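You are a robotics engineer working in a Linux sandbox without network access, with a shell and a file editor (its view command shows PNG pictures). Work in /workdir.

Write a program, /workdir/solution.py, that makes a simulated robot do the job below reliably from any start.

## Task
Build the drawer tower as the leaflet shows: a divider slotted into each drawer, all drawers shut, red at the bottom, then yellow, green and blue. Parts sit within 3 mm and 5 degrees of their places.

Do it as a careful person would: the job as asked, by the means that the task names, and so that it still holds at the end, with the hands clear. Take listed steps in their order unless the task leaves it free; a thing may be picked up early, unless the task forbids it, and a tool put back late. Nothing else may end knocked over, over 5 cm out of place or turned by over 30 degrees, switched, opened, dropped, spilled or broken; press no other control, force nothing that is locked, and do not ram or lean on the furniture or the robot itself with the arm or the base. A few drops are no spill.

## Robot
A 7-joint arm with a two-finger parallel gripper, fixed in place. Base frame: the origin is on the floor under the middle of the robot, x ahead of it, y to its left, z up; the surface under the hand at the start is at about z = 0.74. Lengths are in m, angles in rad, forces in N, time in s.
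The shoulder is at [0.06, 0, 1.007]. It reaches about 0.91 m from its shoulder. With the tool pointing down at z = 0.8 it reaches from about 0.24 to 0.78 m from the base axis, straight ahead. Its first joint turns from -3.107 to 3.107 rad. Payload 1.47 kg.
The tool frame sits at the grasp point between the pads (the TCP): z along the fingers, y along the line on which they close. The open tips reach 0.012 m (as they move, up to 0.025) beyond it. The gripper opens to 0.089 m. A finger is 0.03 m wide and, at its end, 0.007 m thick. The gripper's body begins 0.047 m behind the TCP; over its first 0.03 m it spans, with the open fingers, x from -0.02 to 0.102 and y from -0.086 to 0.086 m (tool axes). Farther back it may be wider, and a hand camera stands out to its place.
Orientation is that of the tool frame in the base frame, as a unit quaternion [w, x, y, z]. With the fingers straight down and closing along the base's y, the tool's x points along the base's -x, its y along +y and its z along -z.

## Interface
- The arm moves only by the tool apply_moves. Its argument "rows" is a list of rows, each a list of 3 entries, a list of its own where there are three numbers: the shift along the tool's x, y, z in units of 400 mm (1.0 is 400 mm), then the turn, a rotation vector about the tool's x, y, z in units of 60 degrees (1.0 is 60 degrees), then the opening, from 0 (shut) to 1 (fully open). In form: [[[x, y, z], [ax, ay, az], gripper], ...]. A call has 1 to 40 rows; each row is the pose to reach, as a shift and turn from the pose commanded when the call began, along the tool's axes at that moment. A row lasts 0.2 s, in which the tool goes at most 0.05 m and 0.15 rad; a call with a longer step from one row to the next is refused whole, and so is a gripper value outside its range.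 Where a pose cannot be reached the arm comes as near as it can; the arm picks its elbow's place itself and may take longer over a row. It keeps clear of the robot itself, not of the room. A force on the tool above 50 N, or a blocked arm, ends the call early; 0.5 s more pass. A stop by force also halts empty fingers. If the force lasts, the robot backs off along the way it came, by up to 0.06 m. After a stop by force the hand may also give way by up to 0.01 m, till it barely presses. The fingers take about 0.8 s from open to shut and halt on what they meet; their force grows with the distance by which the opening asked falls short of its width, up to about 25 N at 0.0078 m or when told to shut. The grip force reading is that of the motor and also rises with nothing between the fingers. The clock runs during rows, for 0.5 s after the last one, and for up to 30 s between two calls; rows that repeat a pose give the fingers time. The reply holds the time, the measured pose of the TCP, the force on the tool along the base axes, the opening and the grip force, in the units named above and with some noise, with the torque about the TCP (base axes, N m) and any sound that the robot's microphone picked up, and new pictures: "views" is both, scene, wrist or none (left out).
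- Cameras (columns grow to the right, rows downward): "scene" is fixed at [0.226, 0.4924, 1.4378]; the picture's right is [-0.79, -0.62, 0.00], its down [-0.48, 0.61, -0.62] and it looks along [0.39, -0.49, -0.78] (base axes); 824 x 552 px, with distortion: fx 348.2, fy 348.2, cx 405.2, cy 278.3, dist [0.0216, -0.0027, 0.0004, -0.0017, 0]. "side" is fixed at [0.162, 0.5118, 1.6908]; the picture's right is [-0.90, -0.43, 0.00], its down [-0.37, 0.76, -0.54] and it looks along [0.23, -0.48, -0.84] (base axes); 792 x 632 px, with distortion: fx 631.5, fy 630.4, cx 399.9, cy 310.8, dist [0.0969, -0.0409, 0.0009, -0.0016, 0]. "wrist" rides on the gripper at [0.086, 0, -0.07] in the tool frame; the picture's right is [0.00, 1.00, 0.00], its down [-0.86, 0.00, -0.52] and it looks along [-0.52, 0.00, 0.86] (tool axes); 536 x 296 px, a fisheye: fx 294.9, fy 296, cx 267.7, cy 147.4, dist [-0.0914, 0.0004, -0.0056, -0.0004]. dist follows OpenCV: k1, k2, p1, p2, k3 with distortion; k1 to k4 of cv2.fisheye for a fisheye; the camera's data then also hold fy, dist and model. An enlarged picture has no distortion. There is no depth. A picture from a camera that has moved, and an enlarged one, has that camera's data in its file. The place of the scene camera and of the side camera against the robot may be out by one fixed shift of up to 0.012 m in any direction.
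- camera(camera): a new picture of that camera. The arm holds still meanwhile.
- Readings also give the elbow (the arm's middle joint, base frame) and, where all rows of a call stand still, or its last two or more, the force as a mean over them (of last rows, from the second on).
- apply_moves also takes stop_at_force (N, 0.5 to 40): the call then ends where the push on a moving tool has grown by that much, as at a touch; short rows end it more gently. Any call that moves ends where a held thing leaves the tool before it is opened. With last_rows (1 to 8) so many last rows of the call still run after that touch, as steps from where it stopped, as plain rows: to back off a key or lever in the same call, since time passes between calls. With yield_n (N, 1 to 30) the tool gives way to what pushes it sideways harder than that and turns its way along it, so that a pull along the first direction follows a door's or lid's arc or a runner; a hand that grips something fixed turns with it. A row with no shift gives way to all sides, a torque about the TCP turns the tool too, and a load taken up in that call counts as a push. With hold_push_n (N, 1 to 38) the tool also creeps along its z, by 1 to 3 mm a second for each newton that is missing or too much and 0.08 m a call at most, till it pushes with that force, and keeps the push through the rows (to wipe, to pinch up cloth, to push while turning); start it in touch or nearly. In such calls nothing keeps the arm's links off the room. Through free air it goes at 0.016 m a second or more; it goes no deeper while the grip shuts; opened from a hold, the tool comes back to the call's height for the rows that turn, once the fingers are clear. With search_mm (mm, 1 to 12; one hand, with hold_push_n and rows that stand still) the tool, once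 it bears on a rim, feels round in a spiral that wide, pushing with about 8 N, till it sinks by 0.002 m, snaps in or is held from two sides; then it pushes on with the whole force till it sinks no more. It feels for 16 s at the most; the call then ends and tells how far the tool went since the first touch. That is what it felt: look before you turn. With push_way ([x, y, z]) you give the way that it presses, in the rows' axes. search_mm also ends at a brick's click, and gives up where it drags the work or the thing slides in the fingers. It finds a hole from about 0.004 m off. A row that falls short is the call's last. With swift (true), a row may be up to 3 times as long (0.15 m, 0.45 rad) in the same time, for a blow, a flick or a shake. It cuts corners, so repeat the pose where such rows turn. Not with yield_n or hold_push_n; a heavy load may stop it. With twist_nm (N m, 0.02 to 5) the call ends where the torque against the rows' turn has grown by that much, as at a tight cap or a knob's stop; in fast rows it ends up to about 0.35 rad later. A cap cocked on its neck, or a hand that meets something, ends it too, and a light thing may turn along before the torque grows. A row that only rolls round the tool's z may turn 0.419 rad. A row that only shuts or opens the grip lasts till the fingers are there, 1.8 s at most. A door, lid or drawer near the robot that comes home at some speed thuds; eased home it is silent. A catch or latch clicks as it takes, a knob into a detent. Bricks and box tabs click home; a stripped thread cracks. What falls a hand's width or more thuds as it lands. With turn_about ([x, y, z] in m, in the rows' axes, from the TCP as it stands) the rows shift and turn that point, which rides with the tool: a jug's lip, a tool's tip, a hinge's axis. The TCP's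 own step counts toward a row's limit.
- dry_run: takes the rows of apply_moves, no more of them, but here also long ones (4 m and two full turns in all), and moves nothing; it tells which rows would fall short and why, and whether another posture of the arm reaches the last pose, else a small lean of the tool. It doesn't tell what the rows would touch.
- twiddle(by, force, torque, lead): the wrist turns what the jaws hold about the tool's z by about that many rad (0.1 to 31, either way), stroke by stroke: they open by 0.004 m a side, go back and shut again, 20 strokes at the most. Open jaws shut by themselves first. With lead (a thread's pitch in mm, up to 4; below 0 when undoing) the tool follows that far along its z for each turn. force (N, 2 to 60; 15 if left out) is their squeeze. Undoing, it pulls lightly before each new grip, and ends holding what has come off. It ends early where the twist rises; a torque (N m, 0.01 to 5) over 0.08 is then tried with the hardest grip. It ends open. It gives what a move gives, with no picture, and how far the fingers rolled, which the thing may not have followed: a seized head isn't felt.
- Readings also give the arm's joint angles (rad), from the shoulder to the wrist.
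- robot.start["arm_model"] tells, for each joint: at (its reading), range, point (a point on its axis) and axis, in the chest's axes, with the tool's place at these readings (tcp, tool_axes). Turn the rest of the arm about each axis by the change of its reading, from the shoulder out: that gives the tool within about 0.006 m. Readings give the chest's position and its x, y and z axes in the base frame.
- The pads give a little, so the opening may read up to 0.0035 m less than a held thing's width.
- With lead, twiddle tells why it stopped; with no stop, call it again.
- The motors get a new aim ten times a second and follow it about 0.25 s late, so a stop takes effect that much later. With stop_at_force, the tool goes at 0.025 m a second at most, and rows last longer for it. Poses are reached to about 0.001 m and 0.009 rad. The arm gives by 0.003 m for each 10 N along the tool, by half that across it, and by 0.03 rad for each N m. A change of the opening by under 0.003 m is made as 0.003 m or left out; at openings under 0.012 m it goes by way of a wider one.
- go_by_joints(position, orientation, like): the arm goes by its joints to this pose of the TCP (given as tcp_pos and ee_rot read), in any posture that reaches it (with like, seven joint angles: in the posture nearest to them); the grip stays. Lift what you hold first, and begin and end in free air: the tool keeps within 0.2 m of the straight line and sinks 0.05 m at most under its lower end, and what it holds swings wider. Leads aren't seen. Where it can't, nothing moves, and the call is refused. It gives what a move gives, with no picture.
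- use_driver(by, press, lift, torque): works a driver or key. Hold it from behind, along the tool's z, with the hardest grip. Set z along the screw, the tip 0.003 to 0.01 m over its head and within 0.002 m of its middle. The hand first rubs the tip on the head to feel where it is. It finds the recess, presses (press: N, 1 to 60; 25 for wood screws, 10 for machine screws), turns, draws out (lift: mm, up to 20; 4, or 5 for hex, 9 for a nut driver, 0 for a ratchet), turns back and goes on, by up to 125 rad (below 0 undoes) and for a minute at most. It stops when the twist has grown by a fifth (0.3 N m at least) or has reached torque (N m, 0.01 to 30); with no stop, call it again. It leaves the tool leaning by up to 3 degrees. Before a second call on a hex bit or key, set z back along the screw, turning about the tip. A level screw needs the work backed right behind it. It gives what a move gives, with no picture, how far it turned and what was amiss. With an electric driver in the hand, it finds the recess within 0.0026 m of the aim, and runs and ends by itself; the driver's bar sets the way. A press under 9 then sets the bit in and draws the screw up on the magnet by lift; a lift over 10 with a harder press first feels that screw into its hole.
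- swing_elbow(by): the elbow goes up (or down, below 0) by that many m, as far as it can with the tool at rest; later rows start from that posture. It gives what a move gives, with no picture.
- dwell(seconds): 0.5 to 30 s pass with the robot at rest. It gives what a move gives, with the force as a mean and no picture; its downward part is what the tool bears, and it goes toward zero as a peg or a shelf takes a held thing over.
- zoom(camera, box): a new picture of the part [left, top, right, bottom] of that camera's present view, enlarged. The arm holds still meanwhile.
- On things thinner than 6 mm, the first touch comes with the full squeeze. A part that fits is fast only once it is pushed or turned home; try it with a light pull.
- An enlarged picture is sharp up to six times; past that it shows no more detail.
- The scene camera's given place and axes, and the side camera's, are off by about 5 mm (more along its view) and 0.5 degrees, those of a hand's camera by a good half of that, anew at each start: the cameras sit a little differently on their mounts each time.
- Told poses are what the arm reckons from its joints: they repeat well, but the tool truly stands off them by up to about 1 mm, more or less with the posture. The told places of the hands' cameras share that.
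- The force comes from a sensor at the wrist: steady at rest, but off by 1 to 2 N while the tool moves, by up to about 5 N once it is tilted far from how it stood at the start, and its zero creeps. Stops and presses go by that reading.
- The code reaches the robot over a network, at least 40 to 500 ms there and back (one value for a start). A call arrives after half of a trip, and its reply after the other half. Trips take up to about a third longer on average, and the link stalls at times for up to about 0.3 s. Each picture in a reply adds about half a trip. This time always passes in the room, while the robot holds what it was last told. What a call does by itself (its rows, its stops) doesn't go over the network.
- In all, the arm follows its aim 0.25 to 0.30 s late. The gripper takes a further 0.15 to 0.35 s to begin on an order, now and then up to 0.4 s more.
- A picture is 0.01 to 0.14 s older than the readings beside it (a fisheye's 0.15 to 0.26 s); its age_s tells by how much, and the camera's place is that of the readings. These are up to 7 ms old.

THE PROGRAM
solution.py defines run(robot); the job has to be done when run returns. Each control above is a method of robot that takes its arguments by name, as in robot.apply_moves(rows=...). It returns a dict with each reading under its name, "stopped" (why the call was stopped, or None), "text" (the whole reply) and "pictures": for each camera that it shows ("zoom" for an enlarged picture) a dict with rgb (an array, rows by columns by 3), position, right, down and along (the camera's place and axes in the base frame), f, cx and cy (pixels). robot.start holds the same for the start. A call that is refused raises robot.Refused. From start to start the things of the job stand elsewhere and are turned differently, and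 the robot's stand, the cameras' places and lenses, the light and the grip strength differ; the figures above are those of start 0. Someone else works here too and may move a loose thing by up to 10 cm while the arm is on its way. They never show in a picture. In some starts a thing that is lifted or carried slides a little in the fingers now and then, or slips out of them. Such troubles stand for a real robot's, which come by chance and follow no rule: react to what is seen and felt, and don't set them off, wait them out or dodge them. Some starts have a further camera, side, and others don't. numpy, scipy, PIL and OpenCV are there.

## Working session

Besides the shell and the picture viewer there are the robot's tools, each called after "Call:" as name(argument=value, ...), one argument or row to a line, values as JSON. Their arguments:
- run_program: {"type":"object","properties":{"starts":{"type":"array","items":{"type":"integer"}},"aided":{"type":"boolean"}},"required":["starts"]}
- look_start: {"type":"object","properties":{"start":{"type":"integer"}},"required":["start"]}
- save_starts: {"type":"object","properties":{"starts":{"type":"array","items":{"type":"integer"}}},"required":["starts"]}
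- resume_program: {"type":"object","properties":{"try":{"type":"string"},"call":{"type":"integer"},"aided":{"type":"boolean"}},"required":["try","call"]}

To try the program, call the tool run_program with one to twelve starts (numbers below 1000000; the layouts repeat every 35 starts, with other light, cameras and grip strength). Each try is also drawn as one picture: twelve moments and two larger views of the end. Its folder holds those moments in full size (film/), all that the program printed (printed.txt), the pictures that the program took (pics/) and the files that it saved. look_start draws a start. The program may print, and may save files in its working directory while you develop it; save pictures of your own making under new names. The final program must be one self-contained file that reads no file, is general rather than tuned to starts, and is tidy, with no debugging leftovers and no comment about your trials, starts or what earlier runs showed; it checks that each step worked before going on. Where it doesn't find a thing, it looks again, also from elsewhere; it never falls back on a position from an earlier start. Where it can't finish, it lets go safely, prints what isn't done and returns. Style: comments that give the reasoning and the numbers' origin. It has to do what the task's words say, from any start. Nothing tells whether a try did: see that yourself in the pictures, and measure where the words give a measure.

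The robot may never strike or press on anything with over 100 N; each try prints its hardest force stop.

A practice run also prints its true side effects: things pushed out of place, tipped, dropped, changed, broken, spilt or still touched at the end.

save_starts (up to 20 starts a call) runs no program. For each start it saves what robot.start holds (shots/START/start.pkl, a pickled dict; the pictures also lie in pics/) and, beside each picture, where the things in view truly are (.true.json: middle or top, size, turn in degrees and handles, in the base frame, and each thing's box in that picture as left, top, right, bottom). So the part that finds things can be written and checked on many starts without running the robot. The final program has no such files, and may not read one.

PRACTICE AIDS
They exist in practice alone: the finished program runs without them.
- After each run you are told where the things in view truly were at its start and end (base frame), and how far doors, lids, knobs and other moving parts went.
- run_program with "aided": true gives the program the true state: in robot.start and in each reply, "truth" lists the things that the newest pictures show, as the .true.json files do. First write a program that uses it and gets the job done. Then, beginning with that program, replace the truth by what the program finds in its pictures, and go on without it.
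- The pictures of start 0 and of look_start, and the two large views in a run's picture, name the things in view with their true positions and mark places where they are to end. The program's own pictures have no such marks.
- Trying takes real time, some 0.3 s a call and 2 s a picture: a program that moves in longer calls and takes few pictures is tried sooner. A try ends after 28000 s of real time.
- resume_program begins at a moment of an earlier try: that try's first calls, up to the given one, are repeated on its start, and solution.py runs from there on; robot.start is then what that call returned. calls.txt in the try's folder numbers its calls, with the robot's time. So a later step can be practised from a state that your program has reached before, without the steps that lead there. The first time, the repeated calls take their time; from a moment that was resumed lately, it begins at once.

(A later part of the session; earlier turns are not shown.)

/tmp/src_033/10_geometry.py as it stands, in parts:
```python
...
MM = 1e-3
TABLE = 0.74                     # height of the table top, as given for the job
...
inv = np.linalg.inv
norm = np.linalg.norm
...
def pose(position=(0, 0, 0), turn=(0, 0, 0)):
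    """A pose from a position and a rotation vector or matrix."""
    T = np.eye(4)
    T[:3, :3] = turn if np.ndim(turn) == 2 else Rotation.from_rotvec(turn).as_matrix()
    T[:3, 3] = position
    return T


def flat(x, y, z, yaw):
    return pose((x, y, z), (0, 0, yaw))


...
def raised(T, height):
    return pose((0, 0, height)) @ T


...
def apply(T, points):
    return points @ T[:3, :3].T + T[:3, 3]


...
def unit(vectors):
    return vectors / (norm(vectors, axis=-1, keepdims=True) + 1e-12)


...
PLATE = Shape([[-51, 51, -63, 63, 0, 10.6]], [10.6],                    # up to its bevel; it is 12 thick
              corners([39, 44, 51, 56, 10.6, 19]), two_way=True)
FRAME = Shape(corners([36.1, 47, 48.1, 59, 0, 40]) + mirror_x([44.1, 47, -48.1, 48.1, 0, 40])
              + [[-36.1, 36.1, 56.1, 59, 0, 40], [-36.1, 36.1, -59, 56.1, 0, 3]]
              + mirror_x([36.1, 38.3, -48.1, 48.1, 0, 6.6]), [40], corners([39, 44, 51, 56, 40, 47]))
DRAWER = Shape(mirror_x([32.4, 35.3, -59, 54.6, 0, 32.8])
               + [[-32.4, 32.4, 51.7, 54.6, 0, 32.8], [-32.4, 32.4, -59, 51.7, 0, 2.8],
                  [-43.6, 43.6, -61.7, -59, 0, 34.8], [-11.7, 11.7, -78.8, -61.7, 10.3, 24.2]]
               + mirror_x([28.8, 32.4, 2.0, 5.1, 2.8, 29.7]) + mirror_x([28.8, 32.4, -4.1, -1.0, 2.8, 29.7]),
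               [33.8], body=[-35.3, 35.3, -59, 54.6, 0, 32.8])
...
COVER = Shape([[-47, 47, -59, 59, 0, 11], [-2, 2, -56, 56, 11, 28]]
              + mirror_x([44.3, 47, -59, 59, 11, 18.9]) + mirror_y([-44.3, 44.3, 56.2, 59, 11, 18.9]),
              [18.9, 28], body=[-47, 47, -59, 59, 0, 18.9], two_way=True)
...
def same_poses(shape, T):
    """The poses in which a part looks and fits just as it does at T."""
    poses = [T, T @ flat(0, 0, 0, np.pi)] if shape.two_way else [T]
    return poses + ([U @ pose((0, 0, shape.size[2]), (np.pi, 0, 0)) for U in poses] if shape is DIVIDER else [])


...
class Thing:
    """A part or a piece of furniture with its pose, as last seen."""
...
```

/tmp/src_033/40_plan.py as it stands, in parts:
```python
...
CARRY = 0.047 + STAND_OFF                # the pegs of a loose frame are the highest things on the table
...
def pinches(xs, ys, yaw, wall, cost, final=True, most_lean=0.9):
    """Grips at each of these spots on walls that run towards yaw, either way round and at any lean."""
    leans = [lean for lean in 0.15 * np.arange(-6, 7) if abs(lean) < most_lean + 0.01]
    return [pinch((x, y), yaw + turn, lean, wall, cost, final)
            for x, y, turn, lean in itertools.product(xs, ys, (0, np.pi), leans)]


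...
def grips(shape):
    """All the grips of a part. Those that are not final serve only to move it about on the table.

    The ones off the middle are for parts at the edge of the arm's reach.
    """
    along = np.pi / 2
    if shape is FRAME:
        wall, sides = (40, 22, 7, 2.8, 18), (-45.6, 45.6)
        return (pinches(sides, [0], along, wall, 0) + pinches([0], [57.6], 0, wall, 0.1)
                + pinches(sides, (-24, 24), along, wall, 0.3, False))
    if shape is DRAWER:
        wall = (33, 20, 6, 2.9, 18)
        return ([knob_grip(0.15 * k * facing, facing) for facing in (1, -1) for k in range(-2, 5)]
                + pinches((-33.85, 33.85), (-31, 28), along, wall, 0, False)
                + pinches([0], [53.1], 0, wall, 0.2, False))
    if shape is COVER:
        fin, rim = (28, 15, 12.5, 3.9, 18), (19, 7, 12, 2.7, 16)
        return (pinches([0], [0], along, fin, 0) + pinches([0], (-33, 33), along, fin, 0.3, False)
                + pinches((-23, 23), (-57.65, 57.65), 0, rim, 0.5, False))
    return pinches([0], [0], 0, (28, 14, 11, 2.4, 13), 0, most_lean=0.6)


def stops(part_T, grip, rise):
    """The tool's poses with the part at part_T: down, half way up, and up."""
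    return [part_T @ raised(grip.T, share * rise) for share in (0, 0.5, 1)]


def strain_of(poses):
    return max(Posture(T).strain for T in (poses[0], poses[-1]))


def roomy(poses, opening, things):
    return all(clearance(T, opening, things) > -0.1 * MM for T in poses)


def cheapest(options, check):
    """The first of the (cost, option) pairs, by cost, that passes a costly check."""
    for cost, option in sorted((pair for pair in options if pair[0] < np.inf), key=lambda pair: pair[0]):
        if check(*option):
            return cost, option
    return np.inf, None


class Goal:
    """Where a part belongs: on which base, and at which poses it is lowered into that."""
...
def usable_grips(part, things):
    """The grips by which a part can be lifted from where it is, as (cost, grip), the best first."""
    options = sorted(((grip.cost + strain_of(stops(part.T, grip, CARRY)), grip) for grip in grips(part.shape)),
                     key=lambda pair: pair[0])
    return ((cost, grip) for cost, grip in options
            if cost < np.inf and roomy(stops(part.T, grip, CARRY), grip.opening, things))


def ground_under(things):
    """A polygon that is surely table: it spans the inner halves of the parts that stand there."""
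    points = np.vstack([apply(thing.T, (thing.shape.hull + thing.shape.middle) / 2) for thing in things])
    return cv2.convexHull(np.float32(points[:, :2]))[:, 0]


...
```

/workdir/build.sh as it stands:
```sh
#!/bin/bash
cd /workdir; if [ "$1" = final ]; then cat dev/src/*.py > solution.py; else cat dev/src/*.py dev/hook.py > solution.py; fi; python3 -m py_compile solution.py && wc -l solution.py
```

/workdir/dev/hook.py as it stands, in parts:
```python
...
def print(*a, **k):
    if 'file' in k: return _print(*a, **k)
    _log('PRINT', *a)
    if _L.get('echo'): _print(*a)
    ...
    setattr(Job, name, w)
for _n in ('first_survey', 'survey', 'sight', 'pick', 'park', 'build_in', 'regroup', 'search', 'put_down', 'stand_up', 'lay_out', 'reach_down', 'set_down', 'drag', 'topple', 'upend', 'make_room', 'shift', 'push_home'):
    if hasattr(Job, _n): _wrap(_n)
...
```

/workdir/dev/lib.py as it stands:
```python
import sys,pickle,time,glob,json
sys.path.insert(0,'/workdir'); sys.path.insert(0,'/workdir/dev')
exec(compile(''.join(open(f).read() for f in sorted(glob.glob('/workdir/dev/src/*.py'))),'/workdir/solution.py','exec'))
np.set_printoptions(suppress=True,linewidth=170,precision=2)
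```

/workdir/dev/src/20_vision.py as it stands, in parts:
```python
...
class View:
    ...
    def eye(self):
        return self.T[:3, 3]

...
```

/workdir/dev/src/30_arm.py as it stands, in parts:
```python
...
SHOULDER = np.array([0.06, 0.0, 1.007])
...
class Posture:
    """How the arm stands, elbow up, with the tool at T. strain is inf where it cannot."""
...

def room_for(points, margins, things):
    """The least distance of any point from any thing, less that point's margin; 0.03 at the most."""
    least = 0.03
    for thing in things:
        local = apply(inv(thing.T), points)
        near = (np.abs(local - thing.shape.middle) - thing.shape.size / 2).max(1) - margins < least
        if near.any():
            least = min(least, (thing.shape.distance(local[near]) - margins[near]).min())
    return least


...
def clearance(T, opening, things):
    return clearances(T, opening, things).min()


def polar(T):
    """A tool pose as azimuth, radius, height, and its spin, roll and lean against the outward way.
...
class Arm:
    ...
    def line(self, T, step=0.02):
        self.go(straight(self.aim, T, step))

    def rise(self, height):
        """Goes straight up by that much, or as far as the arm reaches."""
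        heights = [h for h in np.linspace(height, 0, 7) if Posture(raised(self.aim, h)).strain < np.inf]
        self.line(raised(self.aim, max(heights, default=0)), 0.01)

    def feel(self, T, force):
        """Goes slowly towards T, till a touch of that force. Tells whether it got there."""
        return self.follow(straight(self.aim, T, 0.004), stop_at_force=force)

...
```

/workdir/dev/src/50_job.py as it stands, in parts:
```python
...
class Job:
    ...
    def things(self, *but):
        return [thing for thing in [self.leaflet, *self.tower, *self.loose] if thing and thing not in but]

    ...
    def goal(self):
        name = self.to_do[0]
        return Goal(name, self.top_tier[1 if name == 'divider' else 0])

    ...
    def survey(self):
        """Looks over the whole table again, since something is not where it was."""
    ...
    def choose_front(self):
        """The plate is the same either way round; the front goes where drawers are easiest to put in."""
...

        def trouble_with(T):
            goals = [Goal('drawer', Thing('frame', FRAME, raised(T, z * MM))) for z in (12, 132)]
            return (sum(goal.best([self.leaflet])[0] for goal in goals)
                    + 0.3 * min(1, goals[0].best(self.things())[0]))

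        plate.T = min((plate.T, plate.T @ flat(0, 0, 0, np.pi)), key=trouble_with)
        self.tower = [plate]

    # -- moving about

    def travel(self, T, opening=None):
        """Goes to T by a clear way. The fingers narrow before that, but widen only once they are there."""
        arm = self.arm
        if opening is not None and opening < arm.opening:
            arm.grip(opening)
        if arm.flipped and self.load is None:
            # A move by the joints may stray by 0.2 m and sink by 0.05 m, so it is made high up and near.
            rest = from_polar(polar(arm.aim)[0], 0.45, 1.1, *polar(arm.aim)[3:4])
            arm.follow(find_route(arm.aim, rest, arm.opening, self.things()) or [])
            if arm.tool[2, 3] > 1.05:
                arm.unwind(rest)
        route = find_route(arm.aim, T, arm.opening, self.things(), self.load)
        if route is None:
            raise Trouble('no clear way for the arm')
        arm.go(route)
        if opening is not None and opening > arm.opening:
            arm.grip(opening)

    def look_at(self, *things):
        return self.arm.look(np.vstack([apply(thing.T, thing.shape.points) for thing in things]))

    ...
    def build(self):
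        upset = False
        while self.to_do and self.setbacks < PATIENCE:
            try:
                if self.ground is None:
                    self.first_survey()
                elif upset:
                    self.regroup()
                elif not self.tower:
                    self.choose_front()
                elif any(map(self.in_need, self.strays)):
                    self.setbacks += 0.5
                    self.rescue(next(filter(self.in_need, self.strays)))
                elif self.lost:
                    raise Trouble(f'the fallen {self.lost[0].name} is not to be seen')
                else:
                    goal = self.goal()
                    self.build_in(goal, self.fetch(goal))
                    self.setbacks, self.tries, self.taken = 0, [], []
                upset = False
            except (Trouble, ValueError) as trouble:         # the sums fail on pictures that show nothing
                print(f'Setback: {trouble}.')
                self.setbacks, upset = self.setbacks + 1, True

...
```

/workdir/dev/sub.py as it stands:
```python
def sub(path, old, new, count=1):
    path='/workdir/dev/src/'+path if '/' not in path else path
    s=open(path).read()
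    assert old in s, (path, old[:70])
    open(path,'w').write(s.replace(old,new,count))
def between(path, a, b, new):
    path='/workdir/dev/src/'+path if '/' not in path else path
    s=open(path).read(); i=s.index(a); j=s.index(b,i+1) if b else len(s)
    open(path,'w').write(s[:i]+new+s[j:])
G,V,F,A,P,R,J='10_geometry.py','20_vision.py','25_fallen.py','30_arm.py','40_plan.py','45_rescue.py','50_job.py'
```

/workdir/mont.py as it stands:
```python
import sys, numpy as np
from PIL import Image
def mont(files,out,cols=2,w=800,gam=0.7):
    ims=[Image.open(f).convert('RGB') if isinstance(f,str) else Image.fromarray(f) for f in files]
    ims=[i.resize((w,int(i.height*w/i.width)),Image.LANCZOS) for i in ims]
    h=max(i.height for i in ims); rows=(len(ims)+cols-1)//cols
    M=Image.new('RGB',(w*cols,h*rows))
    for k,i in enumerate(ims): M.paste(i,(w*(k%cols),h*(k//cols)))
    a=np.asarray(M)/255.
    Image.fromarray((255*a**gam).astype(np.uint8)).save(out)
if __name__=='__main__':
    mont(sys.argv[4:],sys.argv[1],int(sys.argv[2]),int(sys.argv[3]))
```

View /workdir/runs/035_start79/film.png

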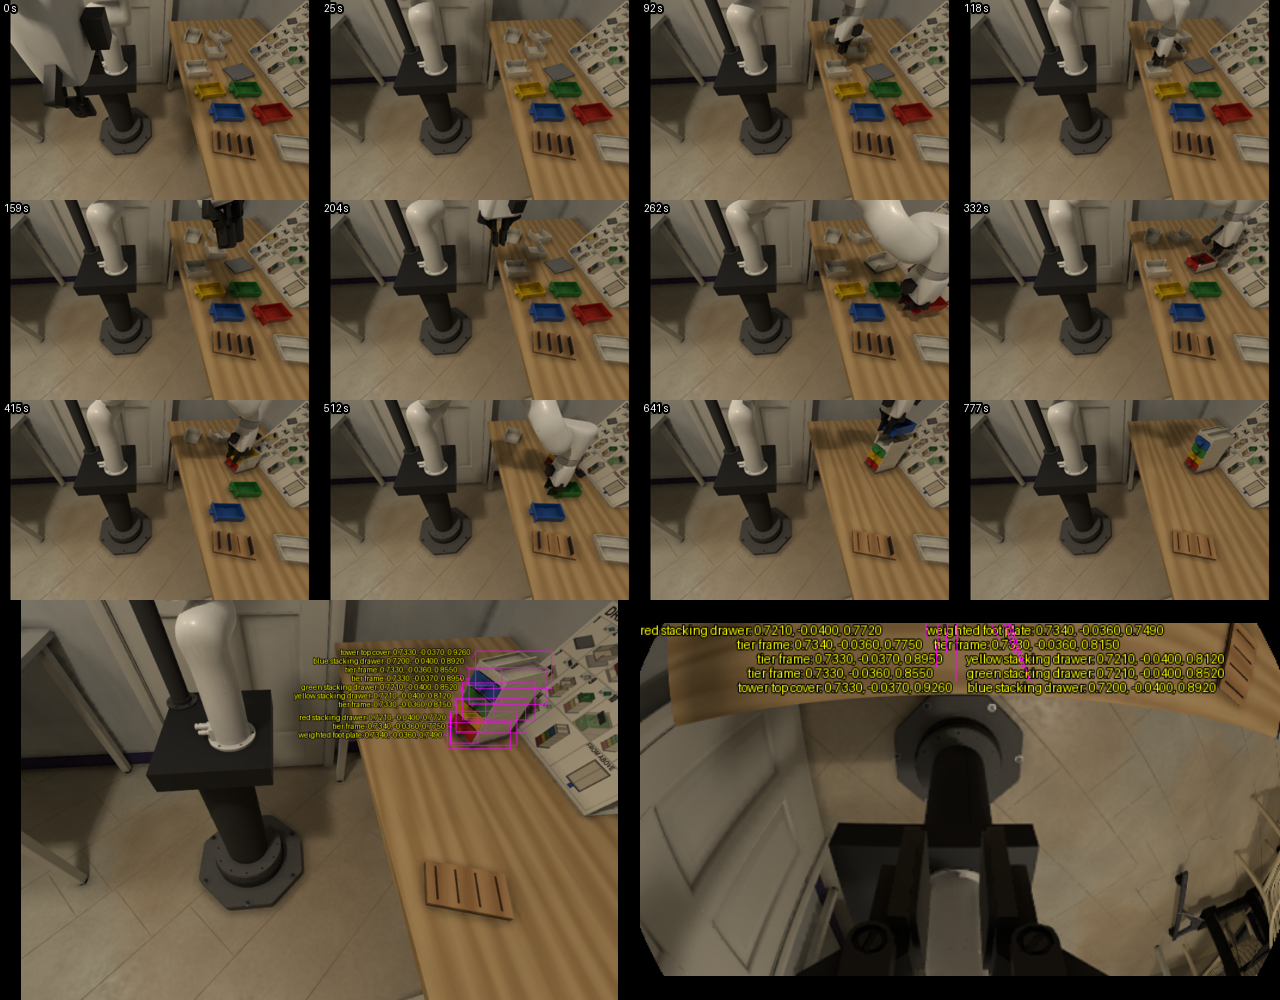

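```bash
cd /workdir/dev; sed -n 30,100p src/10_geometry.py; grep -n "def overlap" -A8 src/*.py; cat ../scen.sh; cat scen_pull.py | head -30
```

```text
def pose(position=(0, 0, 0), turn=(0, 0, 0)):
    """A pose from a position and a rotation vector or matrix."""
    T = np.eye(4)
    T[:3, :3] = turn if np.ndim(turn) == 2 else Rotation.from_rotvec(turn).as_matrix()
    T[:3, 3] = position
    return T


def flat(x, y, z, yaw):
    return pose((x, y, z), (0, 0, yaw))


def downward(position, yaw, lean=0.0):
    """Fingers down, the camera towards yaw, the tips swung towards the camera's side by lean."""
    return pose(position, (0, 0, yaw)) @ pose(turn=(np.pi, 0, 0)) @ pose(turn=(0, lean, 0))


def raised(T, height):
    return pose((0, 0, height)) @ T


def levelled(T, z):
    """The nearest level pose, at the height z."""
    return flat(*T[:2, 3], z, yaw_of(T))


def apply(T, points):
    return points @ T[:3, :3].T + T[:3, 3]


def turn_of(T):
    return Rotation.from_matrix(T[:3, :3]).as_rotvec()


def yaw_of(T):
    return np.arctan2(T[1, 0], T[0, 0])


def tilt_of(T):
    return np.arccos(np.clip(T[2, 2], -1, 1))


def unit(vectors):
    return vectors / (norm(vectors, axis=-1, keepdims=True) + 1e-12)


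def wrap(angle):
    return (angle + np.pi) % (2 * np.pi) - np.pi


def gap(A, B):
    """Distance and angle between two poses."""
    D = inv(A) @ B
    return norm(D[:3, 3]), norm(turn_of(D))


def twist(v):
    """The pose for a small shift v[:3] and turn v[3:]."""
    return pose(v[:3], v[3:])


# ---------------------------------------------------------------- shapes

def mirror_x(box):
    return [box, [-box[1], -box[0], *box[2:]]]


def mirror_y(box):
    return [box, [*box[:2], -box[3], -box[2], *box[4:]]]

src/20_vision.py:370:def overlap(a, b):
src/20_vision.py-371-    """Whether two things would take up the same piece of table."""
src/20_vision.py-372-    if norm(a.middle - b.middle) > a.shape.radius + b.shape.radius:
src/20_vision.py-373-        return False
src/20_vision.py-374-    local = apply(inv(a.T) @ b.T, b.shape.surface) - a.shape.middle
src/20_vision.py-375-    return (np.abs(local[:, :2]) < a.shape.size[:2] / 2 - 0.012).all(1).any()
src/20_vision.py-376-
src/20_vision.py-377-
src/20_vision.py-378-def either_way(shape, T, views, basis, blockers):
#!/bin/bash
# ./scen.sh file 'VARS'
cd /workdir; (cat dev/src/*.py dev/hook.py; echo "$2"; cat dev/$1) > solution.py; python3 -m py_compile solution.py

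_lower0 = Job.lower
_PULL = list(PULLS)
def _lower(self, goal, seat):
    r = _lower0(self, goal, seat)
    if goal.shape is DIVIDER and _PULL:
        d = _PULL.pop(0); _log('DROP pull', d)
        self.arm.follow([raised(self.arm.aim, 0.001)] + straight(raised(self.arm.aim, 0.001), pose(-goal.base.T[:3, 1] * d * MM) @ raised(self.arm.aim, 0.001), 0.002))
    return r
Job.lower = _lower
```

```bash
cd /workdir/dev; cat > /tmp/ed.py <<'E'
from sub import *
sub(P,"""    if shape is COVER:
        fin, rim""","""    if shape is PLATE:
        # It is too wide to grip; to pull it, both fingers go down about 8 mm behind an edge.
        edge = (12, 9, 3, 40, 40)
        return pinches((-76, 76), [0], 0, edge, 0, False) + pinches([0], (-88, 88), along, edge, 0, False)
    if shape is COVER:
        fin, rim""")
sub(P,"def ground_under(things):",'''def tower_cost(T, things):
    """How hard it is to build on a plate at T, going by the bottom drawer and the top tier."""
    low, top = (Thing('frame', FRAME, raised(T, z * MM)) for z in (12, 132))
    goals = [Goal('drawer', low), Goal('drawer', top), Goal('cover', top)]
    goals.append(Goal('divider', Thing('drawer', DRAWER, goals[1].home)))
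    return sum(goal.best(things)[0] for goal in goals)


def within_reach(T, spare, things):
    """Whether the tower could be built on a plate at T, even if that lay farther out by spare."""
    farther = pose(spare * unit((T[:3, 3] - SHOULDER) * [1, 1, 0])) @ T
    return any(tower_cost(U, things) < np.inf for U in same_poses(PLATE, farther))


def plan_pull(plate, things):
    """The shortest pull on an edge that brings the plate well within reach: (grip, shift), or None."""
    best = {}                            # for each way, along the plate's axes
    for _, grip in usable_grips(plate, things + [plate]):
        best.setdefault(tuple(np.round(unit(grip.T[:3, 3] * [-1, -1, 0]))), grip)
    for distance, (way, grip) in itertools.product(np.arange(0.02, 0.125, 0.01), best.items()):
        shift = distance * plate.T[:3, :3] @ way
        if strain_of([pose(shift) @ plate.T @ grip.T]) < np.inf and within_reach(pose(shift) @ plate.T, 0.022, things):
            return grip, shift
    return None


def ground_under(things):''')
between(J,"        def trouble_with(T):","    # -- moving about",'''        def trouble_with(T):
            first = Goal('drawer', Thing('frame', FRAME, raised(T, 12 * MM)))
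            return tower_cost(T, [self.leaflet]) + 0.3 * min(1, first.best(self.things())[0])

        plate.T = min(same_poses(PLATE, plate.T), key=trouble_with)
        self.tower = [plate]

    def draw_nearer(self):
        """Pulls the plate in by its far edge if the top of the tower would be out of reach, or barely in it."""
        arm, plate = self.arm, self.tower[0]
        plan = not within_reach(plate.T, 0.012, [self.leaflet]) and plan_pull(plate, [self.leaflet])
        if not plan:
            return
        grip, shift = plan
        start, pulled = plate.T @ grip.T, Thing('', PLATE, pose(shift) @ plate.T)
        in_way = [other for other in self.loose if not roomy(stops(plate.T, grip, CARRY), grip.opening, [other])
                  or room_for(apply(pulled.T, PLATE.surface), 0, [other]) < 0.01]
        if not in_way:
            self.travel(plate.T @ grip.hover, grip.opening)
            if arm.feel(start, 3):
                arm.feel(pose(shift + 8 * MM * unit(shift)) @ start, 15)
                arm.line(pose(-5 * MM * unit(shift)) @ arm.aim)
                plate.T = pulled.T
            arm.rise(0.045)
        elif self.block in in_way or not self.shift(in_way[0], away_from=pulled):
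            return
        self.setbacks += 1
        self.survey()                    # which leads back here, to judge the plate's place anew

''')
sub(J,"""                    self.choose_front()
""","""                    self.choose_front()
                    self.draw_nearer()
""")
sub(A,'''def room_for(points, margins, things):
    """The least distance of any point from any thing, less that point's margin; 0.03 at the most."""
    least = 0.03
''','''def room_for(points, margins, things):
    """The least distance of any point from any thing, less that point's margin; 0.03 at the most."""
    least, margins = 0.03, np.broadcast_to(margins, len(points))
''')
E
PYTHONPATH=.:$PYTHONPATH python3 /tmp/ed.py; grep -n "room_for(" src/*.py
```

```text
src/25_fallen.py:152:        sunk = max(TABLE - points[:, 2].min(), -room_for(points, np.zeros(len(points)), things) / 2, 2 * MM)
src/30_arm.py:40:def room_for(points, margins, things):
src/30_arm.py:59:    return np.array([room_for(points, margins, [thing]) for thing in things] + [(points[:, 2] - margins).min() - TABLE])
src/40_plan.py:203:                and room_for(middle, np.full(1, shape.size[:2].min() / 2 + room), things) > 0):
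src/40_plan.py:210:    return (room_for(points, np.zeros(len(points)), things) > room
src/40_plan.py:232:        return (room_for(points, np.zeros(len(points)), keep_out) > 0.015
src/45_rescue.py:75:        rooms.append(room_for(apply(tool, points), margins, things))
src/45_rescue.py:88:        return room_for(sheet + shift, np.zeros(len(sheet)), things)
src/45_rescue.py:187:        return (room_for(points, np.zeros(len(points)), things) > 0.02
src/50_job.py:213:                  or room_for(apply(pulled.T, PLATE.surface), 0, [other]) < 0.01]
```

```bash
cd /workdir/dev; sed -i 's/np.zeros(len(points)), /0, /; s/np.zeros(len(sheet)), /0, /; s/np.full(1, shape.size\[:2\].min() \/ 2 + room)/shape.size[:2].min() \/ 2 + room/' src/25_fallen.py src/40_plan.py src/45_rescue.py; grep -n "room_for(" src/*.py; sed -i "s/'shift', 'push_home')/'shift', 'push_home', 'draw_nearer')/" hook.py; cat > /tmp/pull.py <<'E'
from lib import *
for r,yaw in [(0.682,-2),(0.66,0),(0.67,90),(0.70,10),(0.72,80),(0.75,0),(0.78,5),(0.78,30),(0.78,90),(0.8,45),(0.3,0),(0.27,90),(0.27,45)]:
    t=time.time(); plate=Thing('plate',PLATE,flat(0.06+r,0,TABLE,np.radians(-90+yaw)))
    ok=within_reach(plate.T,0.012,[]); p=None if ok else plan_pull(plate,[])
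    print(r,yaw,ok,p and (p[1]*1e3,polar(plate.T@p[0].T),round(1e3*clearance(plate.T@p[0].T,p[0].opening,[plate]),1)),'%.1fs'%(time.time()-t))
E
PYTHONPATH=.:$PYTHONPATH OMP_NUM_THREADS=1 python3 /tmp/pull.py; cd ..; ./build.sh; awk 'length>120' dev/src/*.py
```

```text
src/25_fallen.py:152:        sunk = max(TABLE - points[:, 2].min(), -room_for(points, 0, things) / 2, 2 * MM)
src/30_arm.py:40:def room_for(points, margins, things):
src/30_arm.py:59:    return np.array([room_for(points, margins, [thing]) for thing in things] + [(points[:, 2] - margins).min() - TABLE])
src/40_plan.py:203:                and room_for(middle, shape.size[:2].min() / 2 + room, things) > 0):
src/40_plan.py:210:    return (room_for(points, 0, things) > room
src/40_plan.py:232:        return (room_for(points, 0, keep_out) > 0.015
src/45_rescue.py:75:        rooms.append(room_for(apply(tool, points), margins, things))
src/45_rescue.py:88:        return room_for(sheet + shift, 0, things)
src/45_rescue.py:187:        return (room_for(points, 0, things) > 0.02
src/50_job.py:213:                  or room_for(apply(pulled.T, PLATE.surface), 0, [other]) < 0.01]
0.682 -2 False (array([-29.98,   1.05,   0.  ]), array([-0.  ,  0.76,  0.77, -0.03,  0.  ,  0.45]), np.float64(1.0)) 0.8s
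0.66 0 True None 0.0s
0.67 90 False (array([-20.,   0.,   0.]), array([ 0.  ,  0.74,  0.77,  0.  , -0.  ,  0.3 ]), np.float64(1.0)) 0.4s
0.7 10 False (array([-19.7 ,  -3.47,   0.  ]), array([0.02, 0.78, 0.77, 0.16, 0.  , 0.45]), np.float64(1.0)) 0.4s
0.72 80 False (array([-49.24,   8.68,   0.  ]), array([-0.01,  0.79,  0.77, -0.16, -0.  ,  0.45]), np.float64(1.0)) 1.1s
0.75 0 False None 0.6s
0.78 5 False None 0.5s
0.78 30 False (array([-43.3, -25. ,   0. ]), array([0.04, 0.84, 0.77, 0.48, 0.  , 0.9 ]), np.float64(1.0)) 0.9s
0.78 90 False None 0.4s
0.8 45 False None 0.9s
0.3 0 True None 0.1s
0.27 90 True None 0.0s
0.27 45 True None 0.1s
2435 solution.py
```

```bash
cd /workdir/dev; cat > /tmp/ed.py <<'E'
from sub import *
between(P,"    best = {}                            # for each way","def ground_under(things):",'''    holds = list(usable_grips(plate, things + [plate]))
    for distance, way in itertools.product(np.arange(0.02, 0.125, 0.01), np.vstack([np.eye(3)[:2], -np.eye(3)[:2]])):
        pulled = plate.T @ pose(distance * way)
        options = [(cost + Posture(pulled @ grip.T).strain, (grip, pulled))
                   for cost, grip in holds if grip.T[:3, 3] @ way < -0.04]
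        if options and within_reach(pulled, 0.022, things):
            return cheapest(options, lambda grip, pulled: True)[1]
    return None


''')
E
cat > /tmp/ed.py <<'E'
from sub import *
between(P,"def plan_pull(plate, things):","def ground_under(things):",'''def plan_pull(plate, things):
    """The shortest pull on an edge that brings the plate well within reach: (grip, place), or None."""
    holds = [grip for _, grip in usable_grips(plate, things + [plate])]
    for distance, way in itertools.product(np.arange(0.02, 0.125, 0.01), [*np.eye(3)[:2], *-np.eye(3)[:2]]):
        place = plate.T @ pose(distance * way)
        behind = [grip for grip in holds if grip.T[:3, 3] @ way < -0.04 and Posture(place @ grip.T).strain < np.inf]
        if behind and within_reach(place, 0.022, things):
            return behind[0], place
    return None


''')
sub(J,"""        grip, shift = plan
        start, pulled = plate.T @ grip.T, Thing('', PLATE, pose(shift) @ plate.T)
""","""        grip, pulled = plan[0], Thing('', PLATE, plan[1])
        way = unit(pulled.middle - plate.middle)
""")
sub(J,"""            if arm.feel(start, 3):
                arm.feel(pose(shift + 8 * MM * unit(shift)) @ start, 15)
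                arm.line(pose(-5 * MM * unit(shift)) @ arm.aim)
""","""            if arm.feel(plate.T @ grip.T, 3):
                arm.feel(pose(8 * MM * way) @ pulled.T @ grip.T, 15)
                arm.line(pose(-5 * MM * way) @ arm.aim)
""")
E
PYTHONPATH=.:$PYTHONPATH python3 /tmp/ed.py; sed -i 's/p\[1\]\*1e3/(p[1]-plate.T)[:2,3]*1e3/' /tmp/pull.py; PYTHONPATH=.:$PYTHONPATH OMP_NUM_THREADS=1 python3 /tmp/pull.py; cd ..; ./build.sh; awk 'length>120' dev/src/*.py
```

```text
0.682 -2 False (array([-29.98,   1.05]), array([-0.  ,  0.76,  0.77, -0.03,  0.  ,  0.45]), np.float64(1.0)) 0.7s
0.66 0 True None 0.0s
0.67 90 False (array([-20.,   0.]), array([ 0.  ,  0.74,  0.77,  0.  , -0.  ,  0.3 ]), np.float64(1.0)) 0.4s
0.7 10 False (array([-19.7 ,  -3.47]), array([0.02, 0.78, 0.77, 0.16, 0.  , 0.45]), np.float64(1.0)) 0.5s
0.72 80 False (array([-49.24,   8.68]), array([-0.01,  0.79,  0.77, -0.16, -0.  ,  0.45]), np.float64(1.0)) 1.3s
0.75 0 False None 1.2s
0.78 5 False None 0.9s
0.78 30 False (array([-43.3, -25. ]), array([0.04, 0.84, 0.77, 0.48, 0.  , 0.9 ]), np.float64(1.0)) 1.0s
0.78 90 False None 0.9s
0.8 45 False None 1.6s
0.3 0 True None 0.1s
0.27 90 True None 0.0s
0.27 45 True None 0.1s
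2434 solution.py
```

```bash
cd /workdir/dev; cat > /tmp/ed.py <<'E'
from sub import *
between(P,"def plan_pull(plate, things):","def ground_under(things):",'''def plan_pull(plate, things):
    """A pull on its far edge till the plate is well within reach, or as far as one grip goes: (grip, place)."""
    inward = apply(inv(plate.T), SHOULDER) * [1, 1, 0]
    way, plan = np.sign(inward) * (np.abs(inward) == np.abs(inward).max()), None
    holds = [grip for _, grip in usable_grips(plate, things + [plate]) if grip.T[:3, 3] @ way < -0.04]
    for distance in np.arange(0.02, norm(inward) - 0.62, 0.01):          # nearer than that gains nothing
        place = plate.T @ pose(distance * way)
        holds = [grip for grip in holds if Posture(place @ grip.T).strain < np.inf]
        plan = (holds[0], place) if holds else plan
        if not holds or within_reach(place, 0.022, things):
            break
    return plan


''')
E
PYTHONPATH=.:$PYTHONPATH python3 /tmp/ed.py; PYTHONPATH=.:$PYTHONPATH OMP_NUM_THREADS=1 python3 /tmp/pull.py; cd ..; ./build.sh; awk 'length>120' dev/src/*.py; for s in 77 86; do f=runs/035_start$s/log.txt; for n in $(grep -n "Setback: \(the fingers met\|the yellow drawer does\|something stands\)" $f | cut -d: -f1); do sed -n "$((n-16)),$((n))p" $f | cut -c1-170; echo; done; done
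```

```text
0.682 -2 False (array([-29.98,   1.05]), array([-0.  ,  0.76,  0.77, -0.03,  0.  ,  0.45]), np.float64(1.0)) 0.3s
0.66 0 True None 0.0s
0.67 90 False (array([-20.,   0.]), array([ 0.  ,  0.74,  0.77,  0.  , -0.  ,  0.3 ]), np.float64(1.0)) 0.2s
0.7 10 False (array([-19.7 ,  -3.47]), array([0.02, 0.78, 0.77, 0.16, 0.  , 0.45]), np.float64(1.0)) 0.2s
0.72 80 False (array([-49.24,   8.68]), array([-0.01,  0.79,  0.77, -0.16, -0.  ,  0.45]), np.float64(1.0)) 0.4s
0.75 0 False (array([-40.,  -0.]), array([0.  , 0.82, 0.77, 0.  , 0.  , 0.6 ]), np.float64(1.0)) 0.4s
0.78 5 False None 0.1s
0.78 30 False (array([-43.3, -25. ]), array([0.04, 0.84, 0.77, 0.48, 0.  , 0.9 ]), np.float64(1.0)) 0.5s
0.78 90 False None 0.1s
0.8 45 False None 0.1s
0.3 0 True None 0.1s
0.27 90 True None 0.0s
0.27 45 True None 0.1s
2437 solution.py
    fit v[109] build_in divider m=0.86 seen=0.52 f=916 d [ 0.2  0.1  0.4 -4.4 -1.7 -0.1]
> sight cover   ('grip', array([ 0. ,  5.5, 40.4]), 0.09) cpu 63
  t=604 grip/travel n=2 z=0.9613 err [-0.4 -0.  -0.1 -1.6 -2.6  0.5] F [-0.2, 0.0, -0.1] w 0.0127 j3 0.12 j6 1.09 j7 1.73  
  t=608 go/travel n=19 z=0.9887 err [-0.7 -0.3 -0.2 -1.8  1.9 -2.1] F [1.0, 0.9, -0.4] w 0.0127 j3 0.06 j6 0.76 j7 0.21  
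    fit v[110] sight frame m=0.70 seen=0.33 f=668 d [ 0.7  0.2 -0.2  0.   0.   1. ]
    fit v[110] sight frame m=0.70 seen=0.34 f=668 d [0.7 0.2 0.  0.  0.  1.2]
    fit v[110] sight frame m=0.70 seen=0.33 f=668 d [-0.  -0.  -0.2  0.   0.  -0.2]
    fit v[110] sight drawer m=0.71 seen=0.46 f=668 d [-0.   4.   0.1  0.   0.   0.1]
    fit v[110] sight drawer m=0.37 seen=0.42 f=668 d [-0.   4.7  0.1  0.   0.   0.8]
    fit v[110] sight drawer m=0.71 seen=0.46 f=668 d [0.  0.  0.1 0.  0.  0.2]
> pick cover  ('grip', array([ 0. ,  5.5, 40.4]), 0.09) cpu 64
  t=615 go/travel n=23 z=0.8381 err [ 0.1  0.2 -0.1 -1.2 -0.1  0.3] F [1.0, 1.0, 0.0] w 0.0127 j3 -0.10 j6 0.69 j7 -0.13  
  t=616 grip/travel n=2 z=0.8380 err [-0.   0.1 -0.1 -1.2 -0.1  0.3] F [0.9, 1.0, 0.1] w 0.0181 j3 -0.10 j6 0.69 j7 -0.13  
    fit v[111] pick cover m=0.84 seen=0.53 f=657 d [-4.9  0.2 -0.8  0.   0.  -0.7]
  t=618 go/line n=2 z=0.8371 err [ 0.2 -0.3 -0.3 -1.2 -0.1  1. ] F [1.0, 0.8, -0.2] w 0.0181 j3 -0.10 j6 0.69 j7 -0.14  
  t=622 feel/pick n=15 z=0.7846 err [ 0.8 -0.8  5.  -2.5 -4.1  0.5] F [0.4, 1.4, 1.5] w 0.0181 j3 -0.08 j6 0.58 j7 -0.15 stopped in row 15: the force on the tool changed 
PRINT Setback: the fingers met something on their way to the cover.

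    fit v[58] pick drawer m=0.78 seen=0.28 f=612 d [ 0.2  0.1  0.3  0.   0.  -0.1]
    fit v[58] pick drawer m=0.48 seen=0.32 f=612 d [-0.2  3.7  0.4  0.   0.   4.1]
  t=310 go/line n=2 z=0.8373 err [-0.5  0.5 -0.2 -0.5  3.6  4.4] F [0.3, 0.1, 0.0] w 0.038 j3 0.05 j6 1.01 j7 -0.10  
  t=314 feel/pick n=17 z=0.7714 err [ 0.4 -0.4  0.1 -0.5  3.6  4.4] F [0.5, -0.1, 0.3] w 0.038 j3 0.05 j6 0.76 j7 -0.08  
  t=315 grip/pick n=2 z=0.7715 err [ 0.4 -0.4  0.2 -2.7  3.5  2.7] F [0.5, -0.2, 0.4] w 0.024 j3 0.05 j6 0.76 j7 -0.08  
    fit v[59] measure_load drawer m=0.67 seen=0.39 f=241 d [-0.1  0.3 -0.2 -2.3  0.   3.3]
    fit v[59] measure_load drawer m=0.67 seen=0.39 f=241 d [-0.  -0.   0.  -0.1 -0.   0.5]
  t=318 go/pick n=9 z=0.8485 err [-0.2 -0.1  0.2 -0.5  3.6  4.4] F [0.2, -0.2, -0.3] w 0.024 j3 0.04 j6 1.06 j7 -0.11  
    fit v[60] measure_load drawer m=0.67 seen=0.39 f=240 d [ 0.4 -0.3 -0.  -1.6  0.   1.2]
    fit v[60] measure_load drawer m=0.67 seen=0.39 f=240 d [-0.  -0.   0.  -0.1  0.   0.3]
> build_in yellow drawer  cpu 58
  t=322 go/travel n=15 z=0.8933 err [ 0.2  0.1  0.1  4.   0.1 -3.3] F [0.3, -0.1, -0.2] w 0.024 j3 0.02 j6 1.25 j7 0.08  
    fit v[61] measure_load drawer m=0.12 seen=0.38 f=242 d [ 0.5 -1.   4.1 32.8  0.  -0.7]
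    fit v[61] measure_load drawer m=0.12 seen=0.38 f=242 d [  1.   -9.3  -0.7 -73.6  -0.2  -2.4]
    fit v[61] measure_load drawer m=0.15 seen=0.39 f=242 d [  0.7  -9.1  -0.5 -21.6   0.   -0.4]
    fit v[61] measure_load drawer m=0.12 seen=0.38 f=242 d [  1.   -9.3  -0.7 -73.6  -0.2  -2.4]
PRINT Setback: the yellow drawer does not look as it should in the fingers.

> park  cpu 59
  t=329 go/travel n=17 z=0.8475 err [ 0.8 -0.6 -0.7  0.8 -0.4 -0.8] F [0.2, -0.3, -0.2] w 0.024 j3 0.04 j6 1.05 j7 -0.10  
    fit v[62] measure_load drawer m=0.06 seen=0.39 f=242 d [ 0.3  0.3 -1.  -2.7  0.  -0.9]
    fit v[62] measure_load drawer m=0.09 seen=0.44 f=242 d [  -0.6   -9.9  -18.6 -124.4    0.3   -1.1]
    fit v[62] measure_load drawer m=0.10 seen=0.44 f=242 d [   0.1  -12.7  -18.6 -104.2   -0.1    0.8]
    fit v[62] measure_load drawer m=0.09 seen=0.45 f=242 d [ -0.2  -0.3  -4.5 -40.7  -0.    0.6]
    fit v[62] measure_load drawer m=0.23 seen=0.45 f=242 d [  -0.2    6.   -12.6 -237.2    0.3   -0.2]
    fit v[62] measure_load drawer m=0.33 seen=0.45 f=242 d [  0.2  -3.4  -1.  -23.    0.3  -0.7]
  t=331 go/line n=2 z=0.8475 err [ 0.8 -0.6 -0.7  0.8 -0.4 -0.8] F [0.2, -0.3, -0.3] w 0.024 j3 0.04 j6 1.05 j7 -0.10  
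  t=333 feel/park n=20 z=0.8282 err [-0.6 -0.2 58.   0.9 -2.4 -0.7] F [0.2, -0.3, -0.3] w 0.024 j3 0.04 j6 0.97 j7 -0.10 stopped in row 7: the force on the tool changed b
    fit v[63] measure_load drawer m=0.08 seen=0.39 f=242 d [ -0.8   1.1  -2.1 -14.1  -0.    2.1]
    fit v[63] measure_load drawer m=0.17 seen=0.42 f=242 d [   0.1   -0.   -17.6 -115.6    0.     0.9]
    fit v[63] measure_load drawer m=0.21 seen=0.43 f=242 d [  0.6  -2.9  -4.2 -43.9   0.4  -1.4]
    fit v[63] measure_load drawer m=0.68 seen=0.44 f=242 d [   0.2   -6.2   -9.7 -221.8    1.6   -4.5]
    fit v[63] measure_load drawer m=0.68 seen=0.44 f=242 d [ 0.  -0.   0.   0.1  0.2 -0.5]
    fit v[63] measure_load drawer m=0.68 seen=0.44 f=242 d [ 0.  0. -0. -0.  0. -0.]
PRINT Setback: something stands where the yellow drawer was to be put down.
```

Call:
run_program(
  starts=[74],
)

```text
start 74: the program ran to its end; ended at 908 s after 458 calls; force stops 0; side effects: none; picture: runs/036_start74/film.png
truly, at the start (base frame, m): weighted foot plate middle [0.737, 0.08, 0.749], turned -85.0 degrees; tier frame middle [0.547, 0.1, 0.763], turned -20.0 degrees; red stacking drawer middle [0.852, -0.196, 0.757], turned -84.0 degrees; black divider middle [0.504, -0.345, 0.758], turned -80.0 degrees; tier frame middle [0.703, 0.222, 0.763], turned -101.0 degrees; yellow stacking drawer middle [0.607, -0.054, 0.757], turned 87.0 degrees; black divider middle [0.539, -0.338, 0.758], turned -80.0 degrees; tier frame middle [0.563, 0.371, 0.763], turned 135.0 degrees; green stacking drawer middle [0.771, -0.061, 0.757], turned 102.0 degrees; black divider middle [0.575, -0.332, 0.758], turned -80.0 degrees; tier frame middle [0.713, 0.471, 0.763], turned -179.0 degrees; blue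 stacking drawer middle [0.637, -0.201, 0.757], turned -109.0 degrees; black divider middle [0.61, -0.326, 0.758], turned -80.0 degrees; tower top cover middle [0.832, -0.406, 0.754], turned -90.0 degrees; divider block middle [0.557, -0.335, 0.746], turned -80.0 degrees
truly, at the end (base frame, m): weighted foot plate middle [0.715, 0.078, 0.749], turned -85.0 degrees; tier frame middle [0.715, 0.079, 0.775], turned -85.0 degrees; red stacking drawer middle [0.701, 0.077, 0.772], turned -85.0 degrees; black divider middle [0.715, 0.08, 0.892], turned -85.0 degrees; tier frame middle [0.715, 0.079, 0.815], turned -85.0 degrees; yellow stacking drawer middle [0.702, 0.078, 0.812], turned -85.0 degrees; black divider middle [0.715, 0.08, 0.852], turned -85.0 degrees; tier frame middle [0.715, 0.079, 0.855], turned -85.0 degrees; green stacking drawer middle [0.702, 0.078, 0.852], turned -85.0 degrees; black divider middle [0.715, 0.079, 0.812], turned -85.0 degrees; tier frame middle [0.715, 0.079, 0.895], turned -85.0 degrees; blue stacking drawer middle [0.702, 0.078, 0.892], turned -85.0 degrees; black divider middle [0.714, 0.078, 0.772], turned -85.0 degrees; tower top cover middle [0.715, 0.079, 0.926], turned -85.0 degrees
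truly, parts that move: door lever turns from 0 (shut) to 40 (open) degrees: -0 at the start, -0 to -0 on the way, -0 at the end
```

```bash
cd /workdir; f=runs/035_start77/log.txt; n=$(grep -n "Setback: the fingers met" $f | cut -d: -f1); grep "  M " $f | sed -E "s/.*\('cover', ([^)]*)\).*/cover \1/"; sed -n "$((n+14)),$((n+36))p" $f | cut -c1-150 | grep -A8 "pick cover"; cd dev; OMP_NUM_THREADS=1 python3 ov.py 035_start77 111 111r; cp ../m1.png ../m2.png; OMP_NUM_THREADS=1 python3 ov.py 035_start86 60 61r 62r 63
```

```text
cover [612.4, -467.0], 53.0
cover [688.7, -460.2], 50.0
> pick cover  ('grip', array([ 0. ,  8.5, 41.1]), 0.2) cpu 69
  t=680 go/travel n=24 z=0.8391 err [ 0.9 -0.3  0.2 -0.6 -1.  -5.2] F [1.5, 1.7, 0.0] w 0.0127 j3 0.04 j6 0.56 j7 0.15  
  t=682 grip/travel n=2 z=0.8392 err [ 0.8  0.   0.2 -2.3 -1.9  1.1] F [1.2, 1.3, -0.2] w 0.0181 j3 0.04 j6 0.56 j7 0.14  
    fit v[123] pick cover m=0.84 seen=0.51 f=659 d [-0.3  0.7 -0.6  0.   0.   0.6]
  t=683 go/line n=2 z=0.8385 err [ 0.4  0.1  0.2 -2.3 -2.   0.6] F [1.6, 1.4, -0.3] w 0.0181 j3 0.04 j6 0.56 j7 0.14  
  t=687 feel/pick n=15 z=0.7800 err [-0.3  0.4 -0.5 -1.7 -0.1  0.4] F [1.6, 1.5, 0.1] w 0.0181 j3 0.02 j6 0.46 j7 0.15  
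  t=688 grip/pick n=2 z=0.7800 err [-0.2  0.4 -0.5 -2.3 -2.   0.6] F [1.6, 1.4, -0.1] w 0.004 j3 0.02 j6 0.46 j7 0.15  
    fit v[124] measure_load cover m=0.84 seen=0.42 f=546 d [-0.9  0.2  0.   0.7 -0.  -0.5]
    fit v[124] measure_load cover m=0.84 seen=0.42 f=546 d [-0.  0.  0.  0.  0.  0.]
  t=691 go/pick n=9 z=0.8570 err [-0.5  0.2 -0.5 -2.3 -2.   0.6] F [1.4, 1.7, -0.8] w 0.004 j3 0.03 j6 0.59 j7 0.13  
```

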